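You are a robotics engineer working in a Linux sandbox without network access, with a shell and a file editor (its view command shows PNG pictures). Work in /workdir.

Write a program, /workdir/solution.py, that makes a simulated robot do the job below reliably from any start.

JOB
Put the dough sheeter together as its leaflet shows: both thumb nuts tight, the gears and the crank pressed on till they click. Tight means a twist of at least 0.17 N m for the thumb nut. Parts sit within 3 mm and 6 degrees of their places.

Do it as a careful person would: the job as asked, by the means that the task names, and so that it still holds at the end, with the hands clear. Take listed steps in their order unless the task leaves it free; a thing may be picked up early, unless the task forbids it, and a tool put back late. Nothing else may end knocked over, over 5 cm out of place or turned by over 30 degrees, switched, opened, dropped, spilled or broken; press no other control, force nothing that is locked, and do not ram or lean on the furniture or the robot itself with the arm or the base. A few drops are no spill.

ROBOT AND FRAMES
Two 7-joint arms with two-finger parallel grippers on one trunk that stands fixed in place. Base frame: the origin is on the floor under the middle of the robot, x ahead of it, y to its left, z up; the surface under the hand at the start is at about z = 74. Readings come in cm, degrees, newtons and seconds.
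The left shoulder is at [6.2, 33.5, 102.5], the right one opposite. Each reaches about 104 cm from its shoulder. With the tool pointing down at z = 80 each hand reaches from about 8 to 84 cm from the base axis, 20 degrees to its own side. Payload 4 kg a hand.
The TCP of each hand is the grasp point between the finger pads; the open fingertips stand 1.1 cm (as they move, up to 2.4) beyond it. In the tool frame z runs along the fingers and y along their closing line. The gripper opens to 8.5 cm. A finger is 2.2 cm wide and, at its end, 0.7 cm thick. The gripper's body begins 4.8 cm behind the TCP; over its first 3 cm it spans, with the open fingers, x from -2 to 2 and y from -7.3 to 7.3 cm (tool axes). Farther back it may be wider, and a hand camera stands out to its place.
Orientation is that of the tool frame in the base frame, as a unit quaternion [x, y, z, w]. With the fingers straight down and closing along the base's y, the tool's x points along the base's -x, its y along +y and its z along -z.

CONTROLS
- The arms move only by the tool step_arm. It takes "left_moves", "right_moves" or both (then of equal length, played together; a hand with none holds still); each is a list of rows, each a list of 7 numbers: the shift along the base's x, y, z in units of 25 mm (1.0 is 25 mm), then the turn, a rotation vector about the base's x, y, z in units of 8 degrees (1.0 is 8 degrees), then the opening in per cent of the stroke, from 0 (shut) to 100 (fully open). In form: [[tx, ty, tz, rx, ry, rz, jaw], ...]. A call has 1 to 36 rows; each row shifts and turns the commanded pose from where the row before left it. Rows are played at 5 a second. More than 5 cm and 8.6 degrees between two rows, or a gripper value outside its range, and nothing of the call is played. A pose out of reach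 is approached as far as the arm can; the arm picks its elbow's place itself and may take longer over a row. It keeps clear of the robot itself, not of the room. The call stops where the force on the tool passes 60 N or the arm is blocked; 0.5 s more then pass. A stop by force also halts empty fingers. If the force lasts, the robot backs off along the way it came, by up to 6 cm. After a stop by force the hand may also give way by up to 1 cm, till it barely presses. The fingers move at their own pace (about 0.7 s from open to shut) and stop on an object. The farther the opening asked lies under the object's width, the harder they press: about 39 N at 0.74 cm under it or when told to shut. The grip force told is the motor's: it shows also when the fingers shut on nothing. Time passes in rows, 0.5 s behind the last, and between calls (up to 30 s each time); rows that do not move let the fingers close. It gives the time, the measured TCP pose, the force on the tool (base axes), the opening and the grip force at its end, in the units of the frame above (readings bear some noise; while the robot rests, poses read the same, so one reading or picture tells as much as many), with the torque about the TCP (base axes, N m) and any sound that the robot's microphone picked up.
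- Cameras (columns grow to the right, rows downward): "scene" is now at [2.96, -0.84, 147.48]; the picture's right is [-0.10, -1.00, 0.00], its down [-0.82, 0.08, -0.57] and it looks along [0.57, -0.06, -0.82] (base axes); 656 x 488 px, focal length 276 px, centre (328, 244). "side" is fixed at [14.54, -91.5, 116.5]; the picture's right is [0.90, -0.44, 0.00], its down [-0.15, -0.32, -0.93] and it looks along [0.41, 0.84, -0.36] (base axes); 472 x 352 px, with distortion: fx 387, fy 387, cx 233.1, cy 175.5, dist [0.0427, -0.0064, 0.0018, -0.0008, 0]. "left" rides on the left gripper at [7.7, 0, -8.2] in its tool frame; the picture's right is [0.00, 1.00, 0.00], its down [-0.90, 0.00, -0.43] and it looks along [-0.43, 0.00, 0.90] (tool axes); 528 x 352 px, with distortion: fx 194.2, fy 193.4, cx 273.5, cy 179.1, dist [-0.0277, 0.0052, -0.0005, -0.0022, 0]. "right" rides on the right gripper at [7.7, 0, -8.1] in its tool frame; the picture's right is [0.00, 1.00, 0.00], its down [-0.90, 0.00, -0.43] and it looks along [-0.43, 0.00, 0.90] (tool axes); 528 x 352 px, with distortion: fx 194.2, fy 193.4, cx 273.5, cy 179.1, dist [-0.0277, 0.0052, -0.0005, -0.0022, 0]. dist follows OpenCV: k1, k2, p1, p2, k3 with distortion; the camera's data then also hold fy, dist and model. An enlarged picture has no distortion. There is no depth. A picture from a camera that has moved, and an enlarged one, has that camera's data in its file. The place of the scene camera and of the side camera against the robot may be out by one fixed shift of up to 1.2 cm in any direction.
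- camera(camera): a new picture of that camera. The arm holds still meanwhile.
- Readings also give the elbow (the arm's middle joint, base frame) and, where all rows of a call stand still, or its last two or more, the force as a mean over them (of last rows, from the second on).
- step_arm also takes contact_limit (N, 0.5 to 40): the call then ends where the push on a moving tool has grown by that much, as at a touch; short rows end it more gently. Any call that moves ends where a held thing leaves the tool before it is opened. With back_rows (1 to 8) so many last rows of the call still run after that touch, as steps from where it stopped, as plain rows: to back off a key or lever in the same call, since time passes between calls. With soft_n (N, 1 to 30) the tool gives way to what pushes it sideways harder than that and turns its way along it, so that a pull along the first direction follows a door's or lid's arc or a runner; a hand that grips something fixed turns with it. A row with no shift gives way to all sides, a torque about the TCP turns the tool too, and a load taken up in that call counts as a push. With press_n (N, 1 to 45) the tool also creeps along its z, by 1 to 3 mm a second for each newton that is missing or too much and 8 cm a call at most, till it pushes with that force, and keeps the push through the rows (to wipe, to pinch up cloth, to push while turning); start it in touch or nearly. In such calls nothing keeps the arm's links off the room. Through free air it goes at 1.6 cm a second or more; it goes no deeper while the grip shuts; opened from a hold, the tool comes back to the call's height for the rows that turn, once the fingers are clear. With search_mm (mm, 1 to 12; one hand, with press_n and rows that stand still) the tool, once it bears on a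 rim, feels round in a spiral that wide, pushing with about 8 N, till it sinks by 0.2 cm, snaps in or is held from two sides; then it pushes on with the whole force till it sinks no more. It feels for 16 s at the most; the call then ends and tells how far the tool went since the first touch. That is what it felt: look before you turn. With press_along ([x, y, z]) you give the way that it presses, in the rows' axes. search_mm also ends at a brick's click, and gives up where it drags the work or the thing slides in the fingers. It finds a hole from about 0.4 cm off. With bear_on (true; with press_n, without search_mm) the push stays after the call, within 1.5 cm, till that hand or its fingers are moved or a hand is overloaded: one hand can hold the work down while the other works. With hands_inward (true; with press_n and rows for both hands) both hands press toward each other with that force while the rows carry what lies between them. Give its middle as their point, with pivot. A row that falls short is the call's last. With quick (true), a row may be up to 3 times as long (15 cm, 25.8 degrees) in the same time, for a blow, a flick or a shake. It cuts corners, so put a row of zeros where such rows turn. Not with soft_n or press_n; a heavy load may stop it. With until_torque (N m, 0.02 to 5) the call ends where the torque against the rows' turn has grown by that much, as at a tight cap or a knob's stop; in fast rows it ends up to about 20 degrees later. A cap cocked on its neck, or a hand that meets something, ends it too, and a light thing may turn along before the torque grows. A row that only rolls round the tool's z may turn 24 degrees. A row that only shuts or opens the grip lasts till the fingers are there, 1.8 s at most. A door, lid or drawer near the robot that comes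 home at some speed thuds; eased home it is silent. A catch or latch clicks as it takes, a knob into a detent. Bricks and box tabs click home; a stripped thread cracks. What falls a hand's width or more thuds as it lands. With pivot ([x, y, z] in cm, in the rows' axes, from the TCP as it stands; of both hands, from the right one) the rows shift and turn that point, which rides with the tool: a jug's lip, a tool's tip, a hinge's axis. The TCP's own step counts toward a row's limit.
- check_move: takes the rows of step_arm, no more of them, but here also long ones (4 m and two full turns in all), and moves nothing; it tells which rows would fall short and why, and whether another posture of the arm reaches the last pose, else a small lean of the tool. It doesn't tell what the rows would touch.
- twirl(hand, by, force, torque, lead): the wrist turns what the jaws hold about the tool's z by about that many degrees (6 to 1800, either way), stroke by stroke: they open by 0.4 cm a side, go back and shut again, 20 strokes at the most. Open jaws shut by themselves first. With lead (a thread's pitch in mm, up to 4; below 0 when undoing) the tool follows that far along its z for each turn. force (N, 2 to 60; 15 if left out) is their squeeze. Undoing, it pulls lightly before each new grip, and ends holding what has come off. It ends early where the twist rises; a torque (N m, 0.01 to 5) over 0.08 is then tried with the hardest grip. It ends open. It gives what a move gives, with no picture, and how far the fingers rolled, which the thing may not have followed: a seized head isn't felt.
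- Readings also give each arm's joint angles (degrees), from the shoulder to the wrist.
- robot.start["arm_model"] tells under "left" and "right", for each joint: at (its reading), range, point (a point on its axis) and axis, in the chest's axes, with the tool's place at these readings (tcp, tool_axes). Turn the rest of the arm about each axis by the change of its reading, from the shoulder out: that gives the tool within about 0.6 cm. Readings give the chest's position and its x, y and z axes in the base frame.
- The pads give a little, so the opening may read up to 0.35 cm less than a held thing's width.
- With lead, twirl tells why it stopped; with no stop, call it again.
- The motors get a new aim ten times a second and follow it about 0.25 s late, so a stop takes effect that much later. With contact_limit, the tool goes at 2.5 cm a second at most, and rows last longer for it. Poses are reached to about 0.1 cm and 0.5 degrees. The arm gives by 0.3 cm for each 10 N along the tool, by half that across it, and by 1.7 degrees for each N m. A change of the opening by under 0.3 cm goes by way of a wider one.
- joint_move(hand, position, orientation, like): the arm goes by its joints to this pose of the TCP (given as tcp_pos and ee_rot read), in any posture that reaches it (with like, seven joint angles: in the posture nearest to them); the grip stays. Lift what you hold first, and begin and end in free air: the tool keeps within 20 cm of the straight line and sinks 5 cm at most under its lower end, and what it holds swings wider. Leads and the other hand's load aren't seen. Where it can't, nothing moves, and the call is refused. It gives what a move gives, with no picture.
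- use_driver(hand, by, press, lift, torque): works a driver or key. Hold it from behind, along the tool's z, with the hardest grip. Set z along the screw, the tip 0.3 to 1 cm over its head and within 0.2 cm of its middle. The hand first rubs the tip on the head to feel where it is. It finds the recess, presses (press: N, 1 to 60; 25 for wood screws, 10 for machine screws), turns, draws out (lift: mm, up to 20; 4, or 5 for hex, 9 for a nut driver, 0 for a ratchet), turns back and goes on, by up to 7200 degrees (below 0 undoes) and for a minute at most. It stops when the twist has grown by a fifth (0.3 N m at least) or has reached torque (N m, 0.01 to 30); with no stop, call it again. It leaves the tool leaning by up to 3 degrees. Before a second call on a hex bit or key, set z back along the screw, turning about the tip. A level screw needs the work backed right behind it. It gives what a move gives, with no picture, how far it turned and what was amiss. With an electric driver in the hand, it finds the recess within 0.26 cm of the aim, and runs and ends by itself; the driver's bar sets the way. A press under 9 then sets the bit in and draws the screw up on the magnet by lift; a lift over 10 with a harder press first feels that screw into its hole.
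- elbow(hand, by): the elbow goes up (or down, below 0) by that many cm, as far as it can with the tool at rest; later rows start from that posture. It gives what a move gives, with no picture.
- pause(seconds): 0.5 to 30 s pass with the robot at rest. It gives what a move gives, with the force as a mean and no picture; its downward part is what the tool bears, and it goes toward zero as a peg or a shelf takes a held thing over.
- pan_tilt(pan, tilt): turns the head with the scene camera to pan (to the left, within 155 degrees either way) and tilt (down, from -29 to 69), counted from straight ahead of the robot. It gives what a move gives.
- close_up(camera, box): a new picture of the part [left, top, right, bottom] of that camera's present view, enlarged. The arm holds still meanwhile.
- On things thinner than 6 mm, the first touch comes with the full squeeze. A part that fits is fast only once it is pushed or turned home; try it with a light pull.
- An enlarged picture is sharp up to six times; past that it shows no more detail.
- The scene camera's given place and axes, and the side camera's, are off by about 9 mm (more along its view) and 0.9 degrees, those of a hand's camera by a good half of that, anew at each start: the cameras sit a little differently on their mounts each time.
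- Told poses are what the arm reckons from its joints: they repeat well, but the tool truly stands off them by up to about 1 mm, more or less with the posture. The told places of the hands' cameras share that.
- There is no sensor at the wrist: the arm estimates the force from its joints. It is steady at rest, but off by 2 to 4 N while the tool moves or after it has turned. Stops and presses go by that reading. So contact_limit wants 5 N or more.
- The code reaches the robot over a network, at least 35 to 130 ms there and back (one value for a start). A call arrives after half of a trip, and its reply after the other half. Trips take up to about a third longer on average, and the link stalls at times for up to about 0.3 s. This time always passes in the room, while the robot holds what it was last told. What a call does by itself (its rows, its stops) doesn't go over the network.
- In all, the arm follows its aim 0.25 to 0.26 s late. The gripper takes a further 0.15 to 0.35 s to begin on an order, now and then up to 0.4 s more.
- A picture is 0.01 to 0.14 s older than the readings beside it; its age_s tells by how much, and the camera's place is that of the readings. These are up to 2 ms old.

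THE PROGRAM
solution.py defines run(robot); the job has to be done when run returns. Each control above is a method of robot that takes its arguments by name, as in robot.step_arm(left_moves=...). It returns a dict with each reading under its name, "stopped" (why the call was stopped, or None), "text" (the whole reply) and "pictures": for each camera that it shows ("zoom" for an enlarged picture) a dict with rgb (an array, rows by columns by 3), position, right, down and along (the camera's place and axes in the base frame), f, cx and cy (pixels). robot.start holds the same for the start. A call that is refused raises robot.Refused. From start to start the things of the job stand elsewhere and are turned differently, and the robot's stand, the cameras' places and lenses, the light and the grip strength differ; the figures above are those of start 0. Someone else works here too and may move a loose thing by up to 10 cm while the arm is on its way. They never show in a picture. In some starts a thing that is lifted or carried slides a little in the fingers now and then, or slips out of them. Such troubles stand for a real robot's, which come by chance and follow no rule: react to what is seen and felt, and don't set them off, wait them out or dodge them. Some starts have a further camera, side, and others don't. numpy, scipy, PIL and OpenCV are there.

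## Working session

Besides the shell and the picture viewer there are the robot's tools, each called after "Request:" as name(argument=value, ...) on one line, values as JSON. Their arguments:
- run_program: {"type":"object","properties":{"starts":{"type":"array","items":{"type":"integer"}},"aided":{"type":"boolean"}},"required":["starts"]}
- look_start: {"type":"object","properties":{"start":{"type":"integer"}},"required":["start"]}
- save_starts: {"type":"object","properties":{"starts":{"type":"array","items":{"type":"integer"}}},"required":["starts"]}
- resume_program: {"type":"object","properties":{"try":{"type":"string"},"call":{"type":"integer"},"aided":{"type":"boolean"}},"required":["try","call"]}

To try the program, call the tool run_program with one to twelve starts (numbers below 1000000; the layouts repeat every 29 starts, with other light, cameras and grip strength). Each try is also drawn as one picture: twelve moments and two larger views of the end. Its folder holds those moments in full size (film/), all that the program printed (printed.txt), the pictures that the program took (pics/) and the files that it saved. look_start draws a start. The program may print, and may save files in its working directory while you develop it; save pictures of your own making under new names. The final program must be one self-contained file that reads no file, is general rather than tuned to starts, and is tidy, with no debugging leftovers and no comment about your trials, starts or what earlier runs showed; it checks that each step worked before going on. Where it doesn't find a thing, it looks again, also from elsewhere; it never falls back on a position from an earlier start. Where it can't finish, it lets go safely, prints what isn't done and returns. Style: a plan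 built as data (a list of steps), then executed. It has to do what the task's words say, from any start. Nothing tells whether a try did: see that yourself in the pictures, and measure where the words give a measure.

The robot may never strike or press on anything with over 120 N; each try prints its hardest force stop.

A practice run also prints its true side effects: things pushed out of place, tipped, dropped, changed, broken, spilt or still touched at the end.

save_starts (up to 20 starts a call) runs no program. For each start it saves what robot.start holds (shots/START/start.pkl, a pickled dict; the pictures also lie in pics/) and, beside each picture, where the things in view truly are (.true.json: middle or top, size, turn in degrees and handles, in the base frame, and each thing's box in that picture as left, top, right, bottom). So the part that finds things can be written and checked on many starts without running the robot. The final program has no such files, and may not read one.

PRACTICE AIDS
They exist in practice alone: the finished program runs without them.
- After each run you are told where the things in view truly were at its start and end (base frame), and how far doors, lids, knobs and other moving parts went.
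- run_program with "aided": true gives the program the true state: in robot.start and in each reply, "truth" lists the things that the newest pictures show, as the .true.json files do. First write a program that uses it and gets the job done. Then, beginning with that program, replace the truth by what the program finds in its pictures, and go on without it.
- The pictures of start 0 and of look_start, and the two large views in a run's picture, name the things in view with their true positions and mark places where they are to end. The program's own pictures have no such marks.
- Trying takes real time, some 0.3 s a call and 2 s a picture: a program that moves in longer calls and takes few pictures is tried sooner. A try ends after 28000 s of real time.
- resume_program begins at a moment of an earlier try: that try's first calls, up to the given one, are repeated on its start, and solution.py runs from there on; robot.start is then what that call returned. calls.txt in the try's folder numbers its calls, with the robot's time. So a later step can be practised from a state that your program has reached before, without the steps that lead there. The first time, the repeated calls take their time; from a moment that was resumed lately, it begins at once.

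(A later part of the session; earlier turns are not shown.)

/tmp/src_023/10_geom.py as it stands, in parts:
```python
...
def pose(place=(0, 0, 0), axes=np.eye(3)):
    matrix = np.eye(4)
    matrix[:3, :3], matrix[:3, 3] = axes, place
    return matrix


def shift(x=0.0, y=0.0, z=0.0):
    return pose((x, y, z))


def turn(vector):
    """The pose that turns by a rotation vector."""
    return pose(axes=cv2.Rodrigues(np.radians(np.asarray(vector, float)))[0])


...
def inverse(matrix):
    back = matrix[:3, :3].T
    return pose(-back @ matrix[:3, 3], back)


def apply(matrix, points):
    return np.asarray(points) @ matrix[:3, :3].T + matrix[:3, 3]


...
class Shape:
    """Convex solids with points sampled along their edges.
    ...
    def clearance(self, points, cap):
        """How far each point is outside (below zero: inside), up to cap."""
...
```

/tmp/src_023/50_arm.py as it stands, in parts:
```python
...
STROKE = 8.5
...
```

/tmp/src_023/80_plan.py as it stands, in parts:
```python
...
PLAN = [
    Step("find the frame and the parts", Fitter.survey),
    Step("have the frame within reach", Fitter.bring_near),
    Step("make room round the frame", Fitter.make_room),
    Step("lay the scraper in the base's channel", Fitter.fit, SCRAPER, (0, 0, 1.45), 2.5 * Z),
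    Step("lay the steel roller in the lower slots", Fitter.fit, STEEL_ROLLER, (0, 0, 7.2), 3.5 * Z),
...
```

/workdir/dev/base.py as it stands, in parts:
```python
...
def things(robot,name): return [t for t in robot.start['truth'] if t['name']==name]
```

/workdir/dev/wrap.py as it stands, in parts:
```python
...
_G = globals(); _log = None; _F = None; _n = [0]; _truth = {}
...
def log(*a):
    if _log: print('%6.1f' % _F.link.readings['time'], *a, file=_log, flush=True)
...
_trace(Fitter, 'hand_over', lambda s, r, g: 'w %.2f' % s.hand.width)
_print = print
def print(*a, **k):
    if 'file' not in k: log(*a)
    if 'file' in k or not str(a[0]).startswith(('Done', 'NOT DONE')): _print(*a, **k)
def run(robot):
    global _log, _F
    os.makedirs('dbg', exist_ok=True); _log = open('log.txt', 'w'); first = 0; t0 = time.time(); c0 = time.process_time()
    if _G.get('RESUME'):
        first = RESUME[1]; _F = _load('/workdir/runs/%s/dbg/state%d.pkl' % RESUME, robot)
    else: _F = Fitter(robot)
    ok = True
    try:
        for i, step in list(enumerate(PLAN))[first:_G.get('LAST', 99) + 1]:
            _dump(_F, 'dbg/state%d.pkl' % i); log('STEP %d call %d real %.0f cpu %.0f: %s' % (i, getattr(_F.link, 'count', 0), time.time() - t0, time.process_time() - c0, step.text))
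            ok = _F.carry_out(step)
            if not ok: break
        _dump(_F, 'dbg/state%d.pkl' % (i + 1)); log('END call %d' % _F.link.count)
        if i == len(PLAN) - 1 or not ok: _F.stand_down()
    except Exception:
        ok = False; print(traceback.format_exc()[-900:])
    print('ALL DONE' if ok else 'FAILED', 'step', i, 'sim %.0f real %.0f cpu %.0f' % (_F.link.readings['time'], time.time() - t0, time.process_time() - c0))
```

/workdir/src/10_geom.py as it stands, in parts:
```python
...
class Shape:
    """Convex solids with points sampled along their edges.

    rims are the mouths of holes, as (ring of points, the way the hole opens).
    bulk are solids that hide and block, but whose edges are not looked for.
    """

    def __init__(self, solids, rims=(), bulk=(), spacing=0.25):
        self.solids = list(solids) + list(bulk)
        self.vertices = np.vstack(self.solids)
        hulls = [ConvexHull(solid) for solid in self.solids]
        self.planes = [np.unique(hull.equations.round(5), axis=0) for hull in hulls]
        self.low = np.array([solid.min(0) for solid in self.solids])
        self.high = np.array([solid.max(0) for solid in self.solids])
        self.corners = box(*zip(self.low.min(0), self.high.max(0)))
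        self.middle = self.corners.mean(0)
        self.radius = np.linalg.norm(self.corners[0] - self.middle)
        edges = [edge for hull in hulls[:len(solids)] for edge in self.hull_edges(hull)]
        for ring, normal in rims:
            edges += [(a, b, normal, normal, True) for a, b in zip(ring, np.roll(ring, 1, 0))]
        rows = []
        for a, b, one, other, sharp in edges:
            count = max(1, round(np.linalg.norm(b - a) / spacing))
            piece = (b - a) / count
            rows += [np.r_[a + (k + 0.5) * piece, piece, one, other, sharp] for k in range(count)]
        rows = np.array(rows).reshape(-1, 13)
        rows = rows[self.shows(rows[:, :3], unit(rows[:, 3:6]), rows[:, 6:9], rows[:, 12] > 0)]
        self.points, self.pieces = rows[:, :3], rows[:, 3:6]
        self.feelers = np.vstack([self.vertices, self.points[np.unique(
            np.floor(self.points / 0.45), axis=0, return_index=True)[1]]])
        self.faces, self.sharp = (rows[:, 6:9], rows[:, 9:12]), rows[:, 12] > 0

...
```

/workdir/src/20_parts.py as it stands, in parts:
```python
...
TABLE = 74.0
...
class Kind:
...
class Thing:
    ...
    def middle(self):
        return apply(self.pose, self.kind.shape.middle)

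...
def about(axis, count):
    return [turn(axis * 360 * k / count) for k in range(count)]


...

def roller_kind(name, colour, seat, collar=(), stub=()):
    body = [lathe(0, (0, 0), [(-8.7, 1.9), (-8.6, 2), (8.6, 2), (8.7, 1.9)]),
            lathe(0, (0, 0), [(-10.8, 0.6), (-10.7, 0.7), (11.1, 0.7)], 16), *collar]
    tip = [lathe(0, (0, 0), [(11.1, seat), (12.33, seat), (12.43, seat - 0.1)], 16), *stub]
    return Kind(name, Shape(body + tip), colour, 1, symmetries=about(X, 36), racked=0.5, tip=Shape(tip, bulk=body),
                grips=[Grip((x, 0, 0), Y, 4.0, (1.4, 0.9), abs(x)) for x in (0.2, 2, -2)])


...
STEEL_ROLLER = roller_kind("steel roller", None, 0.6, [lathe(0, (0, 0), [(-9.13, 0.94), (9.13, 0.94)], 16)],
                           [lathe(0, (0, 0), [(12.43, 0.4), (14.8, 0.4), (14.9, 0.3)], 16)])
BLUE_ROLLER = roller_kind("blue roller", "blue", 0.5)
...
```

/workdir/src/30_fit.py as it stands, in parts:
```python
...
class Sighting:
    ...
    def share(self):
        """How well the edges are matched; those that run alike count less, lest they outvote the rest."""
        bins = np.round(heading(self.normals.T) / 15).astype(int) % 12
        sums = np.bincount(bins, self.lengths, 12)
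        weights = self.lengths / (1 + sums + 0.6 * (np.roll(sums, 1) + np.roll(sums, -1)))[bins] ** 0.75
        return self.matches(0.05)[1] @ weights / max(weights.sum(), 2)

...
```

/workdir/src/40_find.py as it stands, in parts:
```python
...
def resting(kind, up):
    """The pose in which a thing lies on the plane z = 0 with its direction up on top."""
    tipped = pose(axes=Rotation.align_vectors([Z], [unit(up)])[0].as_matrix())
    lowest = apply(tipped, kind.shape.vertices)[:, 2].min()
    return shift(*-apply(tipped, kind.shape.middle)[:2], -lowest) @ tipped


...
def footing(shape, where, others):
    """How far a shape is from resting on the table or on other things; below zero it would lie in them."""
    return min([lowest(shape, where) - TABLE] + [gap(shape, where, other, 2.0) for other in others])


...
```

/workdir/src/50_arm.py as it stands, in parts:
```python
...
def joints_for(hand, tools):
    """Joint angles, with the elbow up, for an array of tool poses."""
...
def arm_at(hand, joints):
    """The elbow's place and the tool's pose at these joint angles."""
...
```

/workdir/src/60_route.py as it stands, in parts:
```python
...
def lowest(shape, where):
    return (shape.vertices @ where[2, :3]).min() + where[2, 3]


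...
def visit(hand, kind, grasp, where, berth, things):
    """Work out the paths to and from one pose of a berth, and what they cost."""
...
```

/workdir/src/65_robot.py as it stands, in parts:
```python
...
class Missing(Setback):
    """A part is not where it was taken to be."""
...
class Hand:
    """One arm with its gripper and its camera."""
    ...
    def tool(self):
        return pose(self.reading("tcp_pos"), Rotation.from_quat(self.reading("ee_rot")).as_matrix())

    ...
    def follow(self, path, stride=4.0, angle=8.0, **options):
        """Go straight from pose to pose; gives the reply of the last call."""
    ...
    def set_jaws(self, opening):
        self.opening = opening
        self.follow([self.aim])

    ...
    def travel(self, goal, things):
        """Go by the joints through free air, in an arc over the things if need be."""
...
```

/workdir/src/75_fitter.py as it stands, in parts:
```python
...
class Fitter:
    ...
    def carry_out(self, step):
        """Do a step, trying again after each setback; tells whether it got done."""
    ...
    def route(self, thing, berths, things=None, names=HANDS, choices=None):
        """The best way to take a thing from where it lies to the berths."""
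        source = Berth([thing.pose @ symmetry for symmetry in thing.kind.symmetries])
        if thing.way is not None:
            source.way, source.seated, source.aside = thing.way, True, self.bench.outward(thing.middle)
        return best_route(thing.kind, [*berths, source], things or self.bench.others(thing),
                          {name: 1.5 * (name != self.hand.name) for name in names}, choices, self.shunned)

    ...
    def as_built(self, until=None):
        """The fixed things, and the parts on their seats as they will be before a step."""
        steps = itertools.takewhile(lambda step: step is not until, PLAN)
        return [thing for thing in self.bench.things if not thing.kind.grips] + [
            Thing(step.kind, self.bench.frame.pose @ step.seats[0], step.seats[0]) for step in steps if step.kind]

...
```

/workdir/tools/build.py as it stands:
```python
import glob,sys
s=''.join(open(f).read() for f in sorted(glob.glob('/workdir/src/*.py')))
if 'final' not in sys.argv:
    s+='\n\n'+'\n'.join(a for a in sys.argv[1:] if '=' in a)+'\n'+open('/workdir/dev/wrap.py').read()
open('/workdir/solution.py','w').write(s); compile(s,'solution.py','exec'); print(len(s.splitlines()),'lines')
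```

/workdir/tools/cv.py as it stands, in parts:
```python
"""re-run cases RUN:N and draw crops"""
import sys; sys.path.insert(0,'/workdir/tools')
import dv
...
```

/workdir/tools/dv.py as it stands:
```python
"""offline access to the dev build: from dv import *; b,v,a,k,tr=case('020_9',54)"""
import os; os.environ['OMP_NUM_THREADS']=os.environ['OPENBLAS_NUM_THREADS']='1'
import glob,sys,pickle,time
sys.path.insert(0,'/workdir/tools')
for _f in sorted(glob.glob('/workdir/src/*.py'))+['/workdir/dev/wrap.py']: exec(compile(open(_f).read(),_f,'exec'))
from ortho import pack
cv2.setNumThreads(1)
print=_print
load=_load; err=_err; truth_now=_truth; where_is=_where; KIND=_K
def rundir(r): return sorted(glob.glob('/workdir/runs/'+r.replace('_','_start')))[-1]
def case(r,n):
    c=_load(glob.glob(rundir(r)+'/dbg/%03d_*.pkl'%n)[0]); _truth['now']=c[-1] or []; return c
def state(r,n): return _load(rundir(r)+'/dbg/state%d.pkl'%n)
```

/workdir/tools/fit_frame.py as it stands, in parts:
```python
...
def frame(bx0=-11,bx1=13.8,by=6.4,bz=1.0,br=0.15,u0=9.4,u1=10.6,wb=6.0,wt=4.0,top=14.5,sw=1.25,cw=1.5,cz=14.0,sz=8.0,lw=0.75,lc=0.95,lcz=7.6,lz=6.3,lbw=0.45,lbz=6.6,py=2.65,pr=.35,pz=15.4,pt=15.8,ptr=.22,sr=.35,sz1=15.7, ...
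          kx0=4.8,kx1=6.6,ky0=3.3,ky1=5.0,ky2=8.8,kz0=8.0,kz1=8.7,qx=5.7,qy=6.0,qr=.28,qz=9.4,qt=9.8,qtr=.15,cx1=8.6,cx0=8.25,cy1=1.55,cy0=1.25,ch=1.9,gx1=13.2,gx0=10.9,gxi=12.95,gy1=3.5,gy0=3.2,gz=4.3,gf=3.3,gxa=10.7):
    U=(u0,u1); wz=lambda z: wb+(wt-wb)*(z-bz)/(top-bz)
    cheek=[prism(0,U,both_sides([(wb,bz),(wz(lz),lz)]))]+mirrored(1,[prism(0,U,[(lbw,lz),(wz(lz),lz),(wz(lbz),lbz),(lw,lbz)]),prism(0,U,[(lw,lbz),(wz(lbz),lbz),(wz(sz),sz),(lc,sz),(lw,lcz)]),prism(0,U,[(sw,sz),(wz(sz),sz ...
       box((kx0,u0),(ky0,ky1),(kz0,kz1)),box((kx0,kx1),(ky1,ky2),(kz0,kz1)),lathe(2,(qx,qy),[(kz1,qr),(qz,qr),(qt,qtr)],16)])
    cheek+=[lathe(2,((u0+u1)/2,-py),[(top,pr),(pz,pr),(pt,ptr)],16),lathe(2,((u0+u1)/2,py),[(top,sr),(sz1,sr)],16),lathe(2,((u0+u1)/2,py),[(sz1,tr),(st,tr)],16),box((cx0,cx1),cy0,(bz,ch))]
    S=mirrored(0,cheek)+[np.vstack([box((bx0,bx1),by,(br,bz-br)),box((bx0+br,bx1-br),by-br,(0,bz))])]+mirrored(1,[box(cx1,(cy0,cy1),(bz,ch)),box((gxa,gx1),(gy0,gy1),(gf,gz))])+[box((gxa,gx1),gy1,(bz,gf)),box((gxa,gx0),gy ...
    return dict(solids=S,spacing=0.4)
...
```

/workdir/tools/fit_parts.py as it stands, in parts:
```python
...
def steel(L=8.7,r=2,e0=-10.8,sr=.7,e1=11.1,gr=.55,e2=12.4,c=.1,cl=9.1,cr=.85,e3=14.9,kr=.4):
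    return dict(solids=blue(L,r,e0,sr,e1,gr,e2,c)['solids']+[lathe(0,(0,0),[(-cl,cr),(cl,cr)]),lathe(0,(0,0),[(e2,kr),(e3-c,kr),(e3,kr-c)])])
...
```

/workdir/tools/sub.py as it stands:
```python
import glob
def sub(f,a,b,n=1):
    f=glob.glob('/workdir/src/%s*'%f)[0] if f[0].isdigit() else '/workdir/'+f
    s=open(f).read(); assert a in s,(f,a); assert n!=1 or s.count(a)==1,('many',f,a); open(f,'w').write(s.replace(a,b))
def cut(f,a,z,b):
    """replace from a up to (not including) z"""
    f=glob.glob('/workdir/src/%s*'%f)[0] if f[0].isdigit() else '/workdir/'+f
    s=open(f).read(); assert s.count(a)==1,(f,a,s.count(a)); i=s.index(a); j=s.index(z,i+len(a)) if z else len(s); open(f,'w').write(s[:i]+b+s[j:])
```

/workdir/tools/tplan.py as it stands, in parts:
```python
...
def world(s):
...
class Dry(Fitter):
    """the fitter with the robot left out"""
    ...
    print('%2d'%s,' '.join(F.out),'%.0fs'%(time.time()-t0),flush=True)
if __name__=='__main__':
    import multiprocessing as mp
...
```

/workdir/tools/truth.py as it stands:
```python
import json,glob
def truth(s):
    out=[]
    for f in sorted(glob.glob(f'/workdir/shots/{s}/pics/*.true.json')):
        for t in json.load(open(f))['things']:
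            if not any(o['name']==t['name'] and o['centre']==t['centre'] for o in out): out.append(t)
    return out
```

```bash
cd /workdir && cat > /tmp/e8.py <<'E'
import sys; sys.path.insert(0,'/workdir/tools')
from sub import *
sub('10','''    bulk are solids that hide and block, but whose edges are not looked for.
''','''    bulk are solids that hide and block, but whose edges are not looked for.
    contrast is below one where the edges show faintly, as on polished steel.
''')
sub('10','''spacing=0.25):
        self.solids = list(solids) + list(bulk)
''','''spacing=0.25, contrast=1.0):
        self.solids, self.contrast = list(solids) + list(bulk), contrast
''')
sub('30','@ weights / max(weights.sum(), 2)','@ weights / max(weights.sum(), 2) / self.shape.contrast')
sub('20','seat, collar=(), stub=()):','seat, collar=(), stub=(), contrast=1.0):')
sub('20','''    return Kind(name, Shape(body + tip), colour, 1, symmetries=about(X, 36), racked=0.5, tip=Shape(tip, bulk=body),
''','''    return Kind(name, Shape(body + tip, contrast=contrast), colour, 1, symmetries=about(X, 36), racked=0.5,
                tip=Shape(tip, bulk=body),
''')
sub('20','(14.9, 0.3)], 16)])','(14.9, 0.3)], 16)], contrast=0.75)')
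sub('dev/wrap.py','''_print = print
''','''_pick = Fitter.pick; _drop = {}
def _pick2(self, thing, route):
    r = _pick(self, thing, route); step = _drop.get('step')
    if r and step and thing.kind is step.kind:
        hand, rng = self.hand, _drop['rng']; _drop['step'] = None; visit = route.visits[-1]
        if rng.uniform() < 0.45:
            low = [t for t in visit.loaded if t[2, 3] > visit.loaded[0][2, 3] + 9.5][::-1]; hand.follow(low); hand.way_out = visit.loaded; how = 'lift'
        else:
            f = rng.uniform(0.25, 0.95); t = arm_at(hand.name, hand.joints * (1 - f) + f * joints_for(hand.name, route.visits[0].loaded[-1]))[1]
            hand.travel(t, self.bench.things); how = 'carry %.2f' % f
        hand.follow([hand.aim @ turn(rng.normal(0, 4, 3))]); hand.set_jaws(min(hand.width + 2, STROKE)); hand.set_jaws(0)
        log('DROP', how, thing.kind.name, hand.tool[:3, 3])
    return r
_hold = Hand.check_hold
Fitter.pick = _pick2
_print = print
''')
sub('dev/wrap.py','''            ok = _F.carry_out(step)
''','''            if i in _G.get('DROP', ()) and step.action is Fitter.fit:
                _drop.update(step=step, rng=np.random.default_rng([i, int(1000 * abs(_F.bench.ground[3][0]))]))
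            ok = _F.carry_out(step)
''')
sub('dev/wrap.py','''        hand.follow([hand.aim @ turn(rng.normal(0, 4, 3))]); hand.set_jaws(min(hand.width + 2, STROKE)); hand.set_jaws(0)
        log('DROP', how, thing.kind.name, hand.tool[:3, 3])
    return r
_hold = Hand.check_hold
''','''        hand.follow([hand.aim @ turn(rng.normal(0, 4, 3))]); thing.pose, hand.held = hand.tool @ hand.hold, None
        log('DROP', how, thing.kind.name, hand.tool[:3, 3]); hand.set_jaws(min(hand.width + 2, STROKE))
        raise Missing(thing, 'DROP')
    return r
''')
sub('dev/wrap.py',"not str(a[0]).startswith(('Done', 'NOT DONE')):","not (str(a[0]).startswith(('Done', 'NOT DONE')) or str(a[0]).endswith('DROP')):")
E
sleep 240; cat /tmp/tfind.txt
```

```text
       le bo bl st ge di ge ca ro sc feed  ti beari cr bl br beari thumb 
 0     75 58 54 63 72 32 49 55 81 63 61 59 67 69 51 54 62 40 63 53 83 82  79s
 1     82 45 54 62 33+38 47 40 74 56 61 21*51 56 36 44 59 41 59 47 75 67  84s
 3 FLIP86 57 55 56 64 40 49 53 70 60 66 55 59 59 44 49 60 42 57 54 79 75  48s
 2     66 22 52 62 54 38 47 41 60 62 52 47 50 60 49 51 62 50 58 53 78 74  56s
 4     87 39 51 61 63 40 48 60 77 62 57 49 60 63 58 47 60 39 63 58 75 75  43s
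 5     88 38 49 61 70 37 51 57 75 54 65 50 55 74 69 46 58 46 55 53 80 79  43s
 6     53 42 55 62 69 37 56 60 66 65 69 61 55 62 59 55 62 44 60 56 81 81  41s
 7     84 41 51 59 63 35 48 54 72 65 55 51 55 65 59 48 60 42 58 47 77 74  38s
 8     74 63 48 56 58 39 48 60 75 67 64 56 62 75 30 44 62 40 57 21 75 74  39s
 9     81 59 51 62 76 36 50 60 84 69 65 60 65 65 65 55 66 42 69 49 83 83  39s
```

```bash
cd /workdir && python3 /tmp/e8.py && python3 tools/build.py ATTEMPTS=6 "DROP=range(22)"; sleep 380; tail -n +12 /tmp/tfind.txt
```

```text
2392 lines
11     87 41 56 64 55 39 49 52 79 67 53 51 60 56 52 46 58 41 62 51 76 74  41s
10     77 52 49 63 68 37 51 55 71 69 60 54 49 61 56 48 59 50 57 52 72 70  47s
12     73 56 54 58 56 35 52 55 79 64 65 64 60 68 67 56 66 39 65 63 83 80  40s
13     66 45 50 63 58 36 47 64 78 67 55 52 59 62 59 48 59 46 56 55 78 27* 45s
14     77 50 51 66 76 37 51 53 75 68 66 63 58 63 44 58 65 44 68 61 82 81  45s
15     84 48 52 60 69 34 50 56 73 62 58 56 69 59 46 51 59 36 60 58 76 37  42s
16     85 28 51 63 66 26 37 59 84 60 67 64 61 67 62 55 65 45 69 54 85 80  42s
17     88 47 56 69 60 37 54 61 83 67 60 56 59 60 59 55 58 39 67 57 85 80  42s
18     60 58 53 61 65 38 52 55 68 60 66 56 53 68 54 52 64 42 64 49 78 76  41s
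19     87 48 45 57 55 39 45 48 75 68 53 52 64 62 61 48 61 45 60 51 77 76  38s
21     71 60 53 67 66 39 51 59 73 70 65 60 61 74 65 56 65 39 68 60 85 85  35s
20     73 29 50 68 68 36 50 54 81 64 67 56 59 68 62 50 63 44 62 61 83 81  42s
22     73 58 51 70 69 38 54 53 74 71 63 59 58 64 44 54 67 40 63 55 84 74  36s
23     75 62 47 57 71 37 50 55 70 65 60 56 55 58 49 55 62 36 54 37 77 72  35s
25     65 64 46 53 59 39 50 57 75 68 74 67 55 68 64 48 60 44 62 55 81 78  36s
24     84 60 52 58 58 38 52 49 72 68 58 57 60 66 60 49 58 45 59 58 81 81  40s
26     71 52 54 65 72 34 50 57 81 73 59 54 61 69 68 58 63 39 61 59 83 83  33s
27     73 40 45 58 53 36 43 58 76 68 53 51 57 62 57 50 61 43 61 56 65 45  31s
28     72 54 53 63 60 34 51 41 84 65 59 56 61 67 65 56 63 42 62 58 82 80  28s
```

Request:
run_program(starts=[2,4,5,6], aided=true)

```text
start 2: the program ran to its end; ended at 560 s after 541 calls; force stops 0; side effects: none; picture: runs/024_start2/film.png
truly, at the start (base frame, cm): sheeter frame middle [56.3, 11.4, 82.9], turned -81.0 degrees; roller scraper middle [42.2, 44.6, 75.8], turned 10.0 degrees; steel roller middle [57.6, 30.5, 76.5], turned -90.0 degrees; blue roller middle [56.3, 37.5, 76.5], turned -90.0 degrees; bearing block middle [39.1, 33.3, 75.8], turned -28.0 degrees; bearing cap middle [42.5, 20.7, 76.6], turned -171.0 degrees; feed shelf middle [53.2, -16.5, 75.0], turned 14.0 degrees; bearing block middle [42.7, 5.4, 75.8], turned -4.0 degrees; bearing cap middle [74.9, 14.6, 76.2], turned -7.0 degrees; feed shelf middle [50.5, -32.9, 75.0], turned 2.0 degrees; tie bar middle [66.0, 48.4, 75.1], turned 159.0 degrees; gear guard middle [76.0, -19.9, 80.2], turned 4.0 degrees; thumb nut middle [37.4, 28.0, 74.9], turned -81.0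 degrees; thumb nut middle [51.6, -8.0, 74.9], turned 150.0 degrees; brass gear middle [66.6, -7.6, 76.5], turned 180.0 degrees; black gear middle [66.6, -12.4, 76.5], turned 180.0 degrees
truly, at the end (base frame, cm): sheeter frame middle [56.3, 11.4, 82.9], turned -81.0 degrees; roller scraper middle [56.1, 17.6, 82.9], turned -82.0 degrees; steel roller middle [57.6, 30.5, 76.5], turned -90.0 degrees; blue roller middle [56.3, 37.5, 76.5], turned -90.0 degrees; bearing block middle [39.1, 33.3, 75.8], turned -28.0 degrees; bearing cap middle [42.5, 20.7, 76.6], turned -171.0 degrees; feed shelf middle [53.2, -16.5, 75.0], turned 14.0 degrees; bearing block middle [42.7, 5.4, 75.8], turned -4.0 degrees; bearing cap middle [74.9, 14.6, 76.2], turned -7.0 degrees; feed shelf middle [50.5, -32.9, 75.0], turned 2.0 degrees; tie bar middle [66.0, 48.4, 75.1], turned 159.0 degrees; gear guard middle [76.0, -19.9, 80.2], turned 4.0 degrees; thumb nut middle [37.4, 28.0, 74.9], turned -81.0 degrees; thumb nut middle [51.6, -8.0, 74.9], turned 150.0 degrees; brass gear middle [66.6, -7.6, 76.5], turned 180.0 degrees; black gear middle [66.6, -12.4, 76.5], turned 180.0 degrees
Setback (lay the scraper in the base's channel): the scraper is not to be seen
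Setback (lay the scraper in the base's channel): the scraper is not to be seen
Setback (lay the scraper in the base's channel): the scraper is not to be seen
Setback (lay the scraper in the base's channel): the scraper is not to be seen
Setback (lay the scraper in the base's channel): the scraper is not to be seen
FAILED step 3 sim 560 real 641 cpu 180

start 4: the program ran to its end; ended at 545 s after 199 calls; force stops 0; side effects: none; picture: runs/024_start4/film.png
truly, at the start (base frame, cm): sheeter frame middle [57.0, 1.3, 82.9], turned -96.0 degrees; roller scraper middle [42.7, 41.8, 75.8], turned -163.0 degrees; steel roller middle [52.6, 20.5, 76.5], turned -90.0 degrees; blue roller middle [51.3, 27.5, 76.5], turned -90.0 degrees; bearing block middle [33.0, 19.0, 75.8], turned 106.0 degrees; bearing cap middle [30.7, 27.1, 76.2], turned 10.0 degrees; feed shelf middle [42.2, -26.5, 75.0], turned 0.0 degrees; bearing block middle [42.4, -12.4, 75.8], turned -14.0 degrees; bearing cap middle [42.9, -2.9, 76.2], turned 0.0 degrees; feed shelf middle [41.0, -40.4, 75.0], turned -87.0 degrees; tie bar middle [49.7, 34.5, 75.1], turned 6.0 degrees; gear guard middle [73.6, -30.3, 80.2], turned 148.0 degrees; thumb nut middle [32.9, -15.7, 74.9], turned 102.0 degrees; thumb nut middle [42.9, -19.4, 74.9], turned 66.0 degrees; brass gear middle [61.6, -17.6, 76.5], turned 180.0 degrees; black gear middle [61.6, -22.4, 76.5], turned 180.0 degrees
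truly, at the end (base frame, cm): sheeter frame middle [57.0, 1.3, 82.9], turned -96.0 degrees; roller scraper middle [57.1, 2.4, 77.2], turned 84.0 degrees; steel roller middle [56.9, 0.4, 81.2], turned 174.0 degrees; blue roller middle [51.3, 27.5, 76.5], turned -90.0 degrees; bearing block middle [56.1, -7.3, 84.0], turned 83.0 degrees; bearing cap middle [30.7, 27.1, 76.2], turned 10.0 degrees; feed shelf middle [42.2, -26.5, 75.0], turned 0.0 degrees; bearing block middle [50.9, -10.0, 77.2], turned 19.0 degrees; bearing cap middle [42.9, -2.9, 76.2], turned 0.0 degrees; feed shelf middle [41.0, -40.4, 75.0], turned -87.0 degrees; tie bar middle [49.7, 34.5, 75.1], turned 6.0 degrees; gear guard middle [73.6, -30.3, 80.2], turned 148.0 degrees; thumb nut middle [32.9, -15.7, 74.9], turned 102.0 degrees; thumb nut middle [42.9, -19.4, 74.9], turned 66.0 degrees; brass gear middle [61.6, -17.6, 76.5], turned 180.0 degrees; black gear middle [61.6, -22.4, 76.5], turned 180.0 degrees
Setback (lay the scraper in the base's channel): the fingers met something on the way to the scraper
Setback (slide a bearing block in at the plain end): no grasp reaches the bearing block
Setback (slide a bearing block in at the plain end): no grasp reaches the bearing block
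Setback (slide a bearing block in at the plain end): no grasp reaches the bearing block
Setback (slide a bearing block in at the plain end): no grasp reaches the bearing block
Setback (slide a bearing block in at the plain end): no grasp reaches the bearing block
FAILED step 6 sim 545 real 691 cpu 310

start 5: the program ran to its end; ended at 535 s after 205 calls; force stops 0; side effects: none; picture: runs/024_start5/film.png
truly, at the start (base frame, cm): sheeter frame middle [53.4, 13.0, 82.9], turned -88.0 degrees; roller scraper middle [48.5, 54.4, 75.8], turned -111.0 degrees; steel roller middle [57.5, 30.5, 76.5], turned -90.0 degrees; blue roller middle [56.3, 37.5, 76.5], turned -90.0 degrees; bearing block middle [37.1, 33.4, 75.8], turned 103.0 degrees; bearing cap middle [37.5, -6.7, 76.2], turned 89.0 degrees; feed shelf middle [56.5, -10.6, 75.0], turned -111.0 degrees; bearing block middle [41.7, 35.6, 75.8], turned 179.0 degrees; bearing cap middle [37.9, 0.5, 76.2], turned 90.0 degrees; feed shelf middle [48.0, -30.8, 75.0], turned 8.0 degrees; tie bar middle [65.7, 45.2, 75.1], turned 15.0 degrees; gear guard middle [44.8, -13.8, 80.2], turned 58.0 degrees; thumb nut middle [45.5, -6.6, 74.9], turned 119.0 degrees; thumb nut middle [35.3, 5.6, 74.9], turned -97.0 degrees; brass gear middle [66.6, -7.6, 76.5], turned -180.0 degrees; black gear middle [66.6, -12.4, 76.5], turned -180.0 degrees
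truly, at the end (base frame, cm): sheeter frame middle [53.4, 13.0, 82.9], turned -88.0 degrees; roller scraper middle [53.4, 14.2, 77.2], turned -87.0 degrees; steel roller middle [53.5, 12.1, 81.2], turned -178.0 degrees; blue roller middle [72.1, 0.2, 76.0], turned -150.0 degrees; bearing block middle [49.7, 6.0, 84.2], turned 89.0 degrees; bearing cap middle [37.5, -6.7, 76.2], turned 89.0 degrees; feed shelf middle [56.5, -10.6, 75.0], turned -111.0 degrees; bearing block middle [53.8, 4.4, 84.0], turned 92.0 degrees; bearing cap middle [37.9, 0.5, 76.2], turned 90.0 degrees; feed shelf middle [48.0, -30.8, 75.0], turned 8.0 degrees; tie bar middle [65.7, 45.2, 75.1], turned 15.0 degrees; gear guard middle [44.8, -13.8, 80.2], turned 58.0 degrees; thumb nut middle [45.5, -6.6, 74.9], turned 119.0 degrees; thumb nut middle [35.3, 5.6, 74.9], turned -97.0 degrees; brass gear middle [66.6, -7.6, 76.5], turned -180.0 degrees; black gear middle [66.6, -12.4, 76.5], turned -180.0 degrees
Setback (slide a bearing block in at the plain end): no grasp reaches the bearing block
Setback (slide a bearing block in at the plain end): no grasp reaches the bearing block
Setback (slide a bearing block in at the plain end): no grasp reaches the bearing block
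Setback (slide a bearing block in at the plain end): no grasp reaches the bearing block
Setback (slide a bearing block in at the plain end): no grasp reaches the bearing block
Setback (slide a bearing block in at the plain end): no grasp reaches the bearing block
FAILED step 6 sim 535 real 605 cpu 225

start 6: the program ran to its end; ended at 762 s after 298 calls; force stops 0; side effects: none; picture: runs/024_start6/film.png
truly, at the start (base frame, cm): sheeter frame middle [58.1, 18.4, 82.9], turned -94.0 degrees; roller scraper middle [48.0, 56.0, 75.8], turned 0.0 degrees; steel roller middle [57.6, 35.5, 76.5], turned -90.0 degrees; blue roller middle [56.3, 42.5, 76.5], turned -90.0 degrees; bearing block middle [39.0, 33.7, 75.8], turned 95.0 degrees; bearing cap middle [38.6, 42.9, 76.2], turned -103.0 degrees; feed shelf middle [43.4, -7.2, 75.0], turned 176.0 degrees; bearing block middle [44.0, 14.7, 75.8], turned -91.0 degrees; bearing cap middle [35.0, 20.8, 76.2], turned 169.0 degrees; feed shelf middle [49.2, -19.7, 75.0], turned -1.0 degrees; tie bar middle [59.6, 50.7, 75.1], turned -9.0 degrees; gear guard middle [70.1, -25.2, 80.2], turned -94.0 degrees; thumb nut middle [36.1, 1.8, 74.9], turned 149.0 degrees; thumb nut middle [36.3, 9.3, 74.9], turned -135.0 degrees; brass gear middle [66.6, -2.6, 76.5], turned 180.0 degrees; black gear middle [66.6, -7.4, 76.5], turned 180.0 degrees
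truly, at the end (base frame, cm): sheeter frame middle [58.1, 18.4, 82.9], turned -94.0 degrees; roller scraper middle [58.2, 19.6, 77.2], turned -94.0 degrees; steel roller middle [58.1, 17.6, 81.2], turned 176.0 degrees; blue roller middle [73.8, 40.1, 76.0], turned 0.0 degrees; bearing block middle [53.3, 15.6, 76.4], turned -119.0 degrees; bearing cap middle [38.6, 42.9, 76.2], turned -103.0 degrees; feed shelf middle [43.4, -7.2, 75.0], turned 176.0 degrees; bearing block middle [57.6, 9.8, 84.0], turned 86.0 degrees; bearing cap middle [35.0, 20.8, 76.2], turned 169.0 degrees; feed shelf middle [49.2, -19.7, 75.0], turned -1.0 degrees; tie bar middle [59.6, 50.7, 75.1], turned -9.0 degrees; gear guard middle [70.1, -25.2, 80.2], turned -94.0 degrees; thumb nut middle [36.1, 1.8, 74.9], turned 149.0 degrees; thumb nut middle [36.3, 9.3, 74.9], turned -135.0 degrees; brass gear middle [66.6, -2.6, 76.5], turned 180.0 degrees; black gear middle [66.6, -7.4, 76.5], turned 180.0 degrees
Setback (slide a bearing block in at the gear end): the bearing block is not between the fingers
Setback (slide a bearing block in at the plain end): no grasp reaches the bearing block
Setback (slide a bearing block in at the plain end): no grasp reaches the bearing block
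Setback (slide a bearing block in at the plain end): no grasp reaches the bearing block
Setback (slide a bearing block in at the plain end): no grasp reaches the bearing block
Setback (slide a bearing block in at the plain end): no grasp reaches the bearing block
Setback (slide a bearing block in at the plain end): no grasp reaches the bearing block
FAILED step 6 sim 762 real 853 cpu 360
```

```bash
cd /workdir && for r in 2 4 5 6; do grep -E "DROP [lc]|hand_over|STEP" runs/024_start$r/log.txt | cut -c1-90 | sed 's/  */ /g' | grep -v "STEP [012] "; done; ls runs/024_start{2,4,5,6}/dbg/*.jpg | awk -F/ '{a[$2]=a[$2]" "$4} END{for(k in a) print k, substr(a[k],length(a[k])-100)}'; tools/l 024_2 3 3 xxx | head -20; cat tools/ov.py
```

```text
 74.8 STEP 3 call 37 real 143 cpu 59: lay the scraper in the base's channel
 130.7 DROP carry 0.88 scraper [ 55.38 19.12 100.02]
 64.8 STEP 3 call 41 real 142 cpu 61: lay the scraper in the base's channel
 118.1 DROP lift scraper [40.69 41.23 88.89]
 181.7 STEP 4 call 87 real 209 cpu 71: lay the steel roller in the lower slots
 208.9 DROP lift steel roller [50.71 20.55 88.41]
 256.7 STEP 5 call 130 real 273 cpu 83: slide a bearing block in at the gear end
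 281.9 DROP carry 0.54 bearing block [ 50.16 -10.12 99.28]
 339.9 STEP 6 call 170 real 356 cpu 104: slide a bearing block in at the plain end
 370.1 DROP lift bearing block [ 49.72 -10.45 90.6 ]
 73.0 STEP 3 call 39 real 145 cpu 58: lay the scraper in the base's channel
 127.2 DROP lift scraper [47.78 52.53 88.85]
 174.0 hand_over w 0.68 0.7s
 195.5 STEP 4 call 86 real 221 cpu 66: lay the steel roller in the lower slots
 284.2 DROP lift steel roller [55.51 30.83 88.83]
 338.1 STEP 5 call 152 real 350 cpu 107: slide a bearing block in at the gear end
 367.6 DROP carry 0.90 bearing block [ 53.49 8.05 100. ]
 425.3 STEP 6 call 192 real 428 cpu 126: slide a bearing block in at the plain end
 73.5 STEP 3 call 47 real 147 cpu 61: lay the scraper in the base's channel
 125.9 DROP lift scraper [46.08 55.84 88.82]
 182.6 hand_over w 0.67 0.8s
 204.4 STEP 4 call 94 real 227 cpu 69: lay the steel roller in the lower slots
 292.2 DROP lift steel roller [55.68 35.91 88.82]
 395.5 STEP 5 call 198 real 411 cpu 136: slide a bearing block in at the gear end
 484.6 DROP carry 0.62 bearing block [ 52.95 20.71 100.48]
 585.4 STEP 6 call 285 real 617 cpu 192: slide a bearing block in at the plain end
024_start2 d_found.jpg 097_add_found.jpg 098_add_found.jpg 099_add_found.jpg 100_add_found.jpg 101_add_found.jpg
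024_start4 060_settle.jpg 061_study.jpg 062_settle.jpg 063_study.jpg 064_settle.jpg 065_study.jpg 066_settle.jpg
024_start5 jpg 070_study.jpg 071_track_frame.jpg 072_settle.jpg 073_study.jpg 074_track_frame.jpg 075_settle.jpg
024_start6 jpg 086_study.jpg 087_track_frame.jpg 088_settle.jpg 089_study.jpg 090_track_frame.jpg 091_settle.jpg
 74.8 STEP 3 call 37 real 143 cpu 59: lay the scraper in the base's channel
 74.8 route scraper left cost 1.2 w .8 tilts [0, 0] open [2.3, 2.3] 
 107.5 #10 settle scraper .58/101 d[-. .04 .1 .59 -.18 .08] [42.11 44.75 75.79] yaw -169.7 low -.02 ERR [-.09 .15 -.01]
 107.5 #9 study scraper .58/101 d[.06 .03 -.01 .04 -.2 179.85] [42.11 44.75 75.79] yaw -169.7 low -.02 ERR [-.09 .15 -.01]
 107.5 route scraper left cost 1.2 w .8 tilts [0, 0] open [2.3, 2.3] 
 117.0 #11 settle scraper .53/99 d[-.05 .03 .07 .26 -.08 .03] [42.16 44.74 75.86] yaw -169.7 low .04 ERR [-.04 .14 .06]
 126.6 pick scraper True w .68
 130.7 DROP carry .88 scraper [55.38 19.12 100.02]
 132.1 Setback (lay the scraper in the base's channel): the scraper DROP
 134.8 #12 found scraper
 145.1 #13 found scraper
 154.7 #14 found scraper
 158.7 #15 found scraper
 161.8 #16 found scraper
 167.0 #17 found scraper
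 170.3 #18 found scraper
 175.4 #19 found scraper
 178.3 #20 found scraper
 182.1 #21 found scraper
 186.9 #22 found scraper
import sys,glob,cv2; sys.path.insert(0,'/workdir/tools')
from ortho import pack
d=sorted(glob.glob('/workdir/runs/%s'%sys.argv[1].replace('_','_start')))[-1]
ims=[]; W=528
for a in sys.argv[2:]:
    if a[0]=='w': W=int(a[1:]); continue
    if '_' in a: d=sorted(glob.glob('/workdir/runs/%s'%a.replace('_','_start')))[-1]; continue
    for f in sorted(glob.glob(d+('/dbg/%03d_*.jpg'%int(a) if a.isdigit() else '/dbg/*%s*.jpg'%a))):
        im=cv2.imread(f); k=W/im.shape[1]; ims.append(cv2.resize(im,None,fx=k,fy=k,interpolation=cv2.INTER_AREA))
pack(ims,'a')
```

```bash
cd /workdir && python3 tools/ov.py 024_2 w500 12 024_4 66 024_5 75 024_6 91
```

```text
(no output)
```

View /workdir/view/a.png

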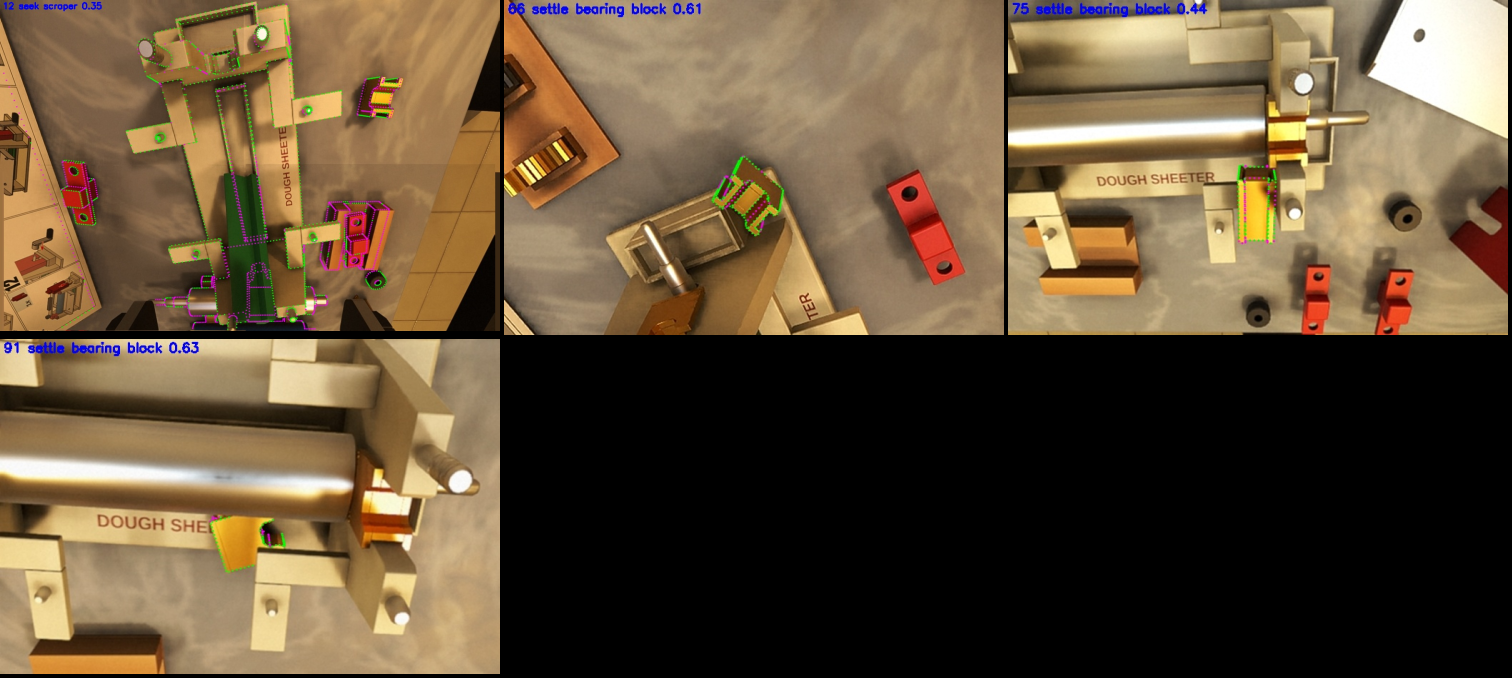

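```bash
cd /workdir && cat > tools/tcov.py <<'E'
"""share of parts lying on or by the frame that some grasp reaches"""
from tplan import *
def make(seed,i):
    rng=np.random.default_rng(seed*1000+i); s=int(rng.choice([2,3,4,5,6,7,8,9,11,12,13,14,15,16,18,19,20,21,22])); B=world(s); F=Dry(B); st=PLAN[i]; k=st.kind
    B.things=F.as_built(st); t=Thing(k,None); O=list(B.things); B.things.append(t)
    for _ in range(3000):
        u=rng.integers(len(k.ups)); p=apply(B.frame.pose,(rng.uniform(-14,17),rng.uniform(-10,10),rng.choice([1.5,19]))); w=pose(p)@turn(Z*rng.uniform(0,360))@resting(k,k.ups[u])
        if footing(k.shape,w,O)<0.04: continue
        for _ in range(60):
            f=footing(k.shape,w,O)
            if f<0.02: break
            w=shift(z=-f)@w
        if f>=0.02: continue
        t.pose=w; low=lowest(k.shape,w); c=np.r_[t.middle[:2],low-0.1]
        if low<TABLE+0.05 or any(o.kind.shape.clearance(apply(inverse(o.pose),[c]),1)[0]<0 for o in O): return F,t,u,s
def one(a):
    F,t,u,s=make(*a); t0=time.time(); r=F.route(t,[]); q=None
    if r is None and hasattr(F,'shoves'): q=next(iter(F.shoves(t)),None)
    return r is not None,q is not None,'%s u%d %s'%(a[0],u,apply(inverse(F.bench.frame.pose),t.middle).round().astype(int)),time.time()-t0
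if __name__=='__main__':
    import multiprocessing as mp
    with mp.Pool(2) as p:
        for i in [int(a) for a in sys.argv[2:]] or [3,6,9,11,12,15,18,19,20]:
            R=p.map(one,[(seed,i) for seed in range(int(sys.argv[1]))],1)
            print(PLAN[i].kind.name,sum(r[0] for r in R),'+',sum(r[1] for r in R),'of',len(R),'max %.0fs'%max(r[3] for r in R),' | '.join(r[2] for r in R if not r[0] and not r[1]).replace('  ',' '),flush=True)
E
time python3 tools/tcov.py 30
```

```text
scraper 27 + 0 of 30 max 1s 8 u1 [-12  8  1] | 13 u0 [ -8 -10  2] | 24 u0 [ 9 10 2]
bearing block 19 + 0 of 30 max 1s 1 u1 [ 5 -4 2] | 2 u3 [ 3 -4 3] | 4 u1 [-4 -4 2] | 5 u0 [ 7 -4 3] | 9 u3 [-4 5 3] | 12 u0 [-3 -4 3] | 15 u2 [0 5 3] | 17 u0 [ 6 -6 3] | 24 u0 [ 0 -4 3] | 26 u2 [ 1 10 2] | 27 u0 [-5 -5 3]
feed shelf 15 + 0 of 30 max 1s 0 u1 [ 0 0 13] | 3 u1 [ 1 1 13] | 4 u1 [-2 0 13] | 7 u1 [ 2 -1 13] | 9 u1 [ 3 1 13] | 10 u1 [ 2 -1 13] | 13 u1 [-4 0 14] | 14 u1 [0 5 2] | 17 u1 [15 -7 1] | 19 u1 [-3 2 13] | 20 u1 [13 -9 1] | 21 u1 [ 3 -1 13] | 24 u1 [16 -8 1] | 26 u1 [17 7 1] | 27 u1 [ 15 -10  1]
bearing cap 20 + 0 of 30 max 1s 2 u1 [-2 4 4] | 7 u1 [7 9 2] | 8 u2 [ 7 -5 2] | 13 u1 [ 0 -5 4] | 14 u3 [0 3 4] | 19 u4 [-13  4  2] | 20 u0 [-5 -9 2] | 24 u4 [-8 10 2] | 27 u0 [ -7 -10  2] | 28 u3 [ 5 10 2]
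tie bar 16 + 0 of 30 max 2s 1 u2 [ 9 -8 1] | 2 u2 [-4 -9 1] | 4 u0 [-7 -8 1] | 6 u1 [-2 9 1] | 7 u0 [16 3 1] | 10 u0 [ 11 -10  1] | 11 u1 [ 4 -6 2] | 12 u2 [-10  9  1] | 13 u1 [-10 10  1] | 16 u1 [-13  6  1] | 17 u2 [-8 10 1] | 23 u2 [-8 7 1] | 24 u1 [-4 6 2] | 29 u1 [-12  9  1]
thumb nut 20 + 0 of 30 max 2s 0 u1 [16 6 1] | 1 u1 [5 3 3] | 10 u1 [-4 -6 3] | 13 u1 [ 1 -5 3] | 17 u1 [-12 10  1] | 19 u1 [-7 9 1] | 21 u1 [ 3 7 10] | 24 u0 [-7 -3 2] | 25 u0 [1 4 2] | 28 u1 [-4 -5 3]
black gear 14 + 0 of 30 max 5s 1 u1 [0 7 9] | 2 u2 [-8 9 1] | 4 u0 [8 6 4] | 7 u0 [1 8 2] | 8 u0 [-7 -5 4] | 9 u0 [-4 3 4] | 12 u1 [ 2 -6 2] | 15 u0 [-6 9 2] | 16 u2 [-3 -4 9] | 18 u1 [-2 10 1] | 20 u2 [-3 9 1] | 22 u0 [6 6 4] | 24 u1 [3 5 2] | 25 u1 [-1 4 2] | 26 u1 [12 9 1] | 27 u0 [ 3 -7 2]
gear guard 25 + 0 of 30 max 1s 7 u3 [16 -9 3] | 13 u2 [-1 -5 2] | 23 u3 [-8 8 3] | 28 u3 [-14 -4  4] | 29 u3 [15 -9 3]
crank 21 + 0 of 30 max 0s 4 u1 [ 5 10 1] | 5 u1 [ 0 10 1] | 6 u0 [-3 5 2] | 9 u0 [-1 6 2] | 13 u0 [-2 10 1] | 15 u0 [-10 10  1] | 17 u0 [12 9 1] | 23 u1 [-11  7  1] | 24 u1 [ 2 -10  1]
real	1m11.692s
user	2m14.691s
sys	0m0.331s
```

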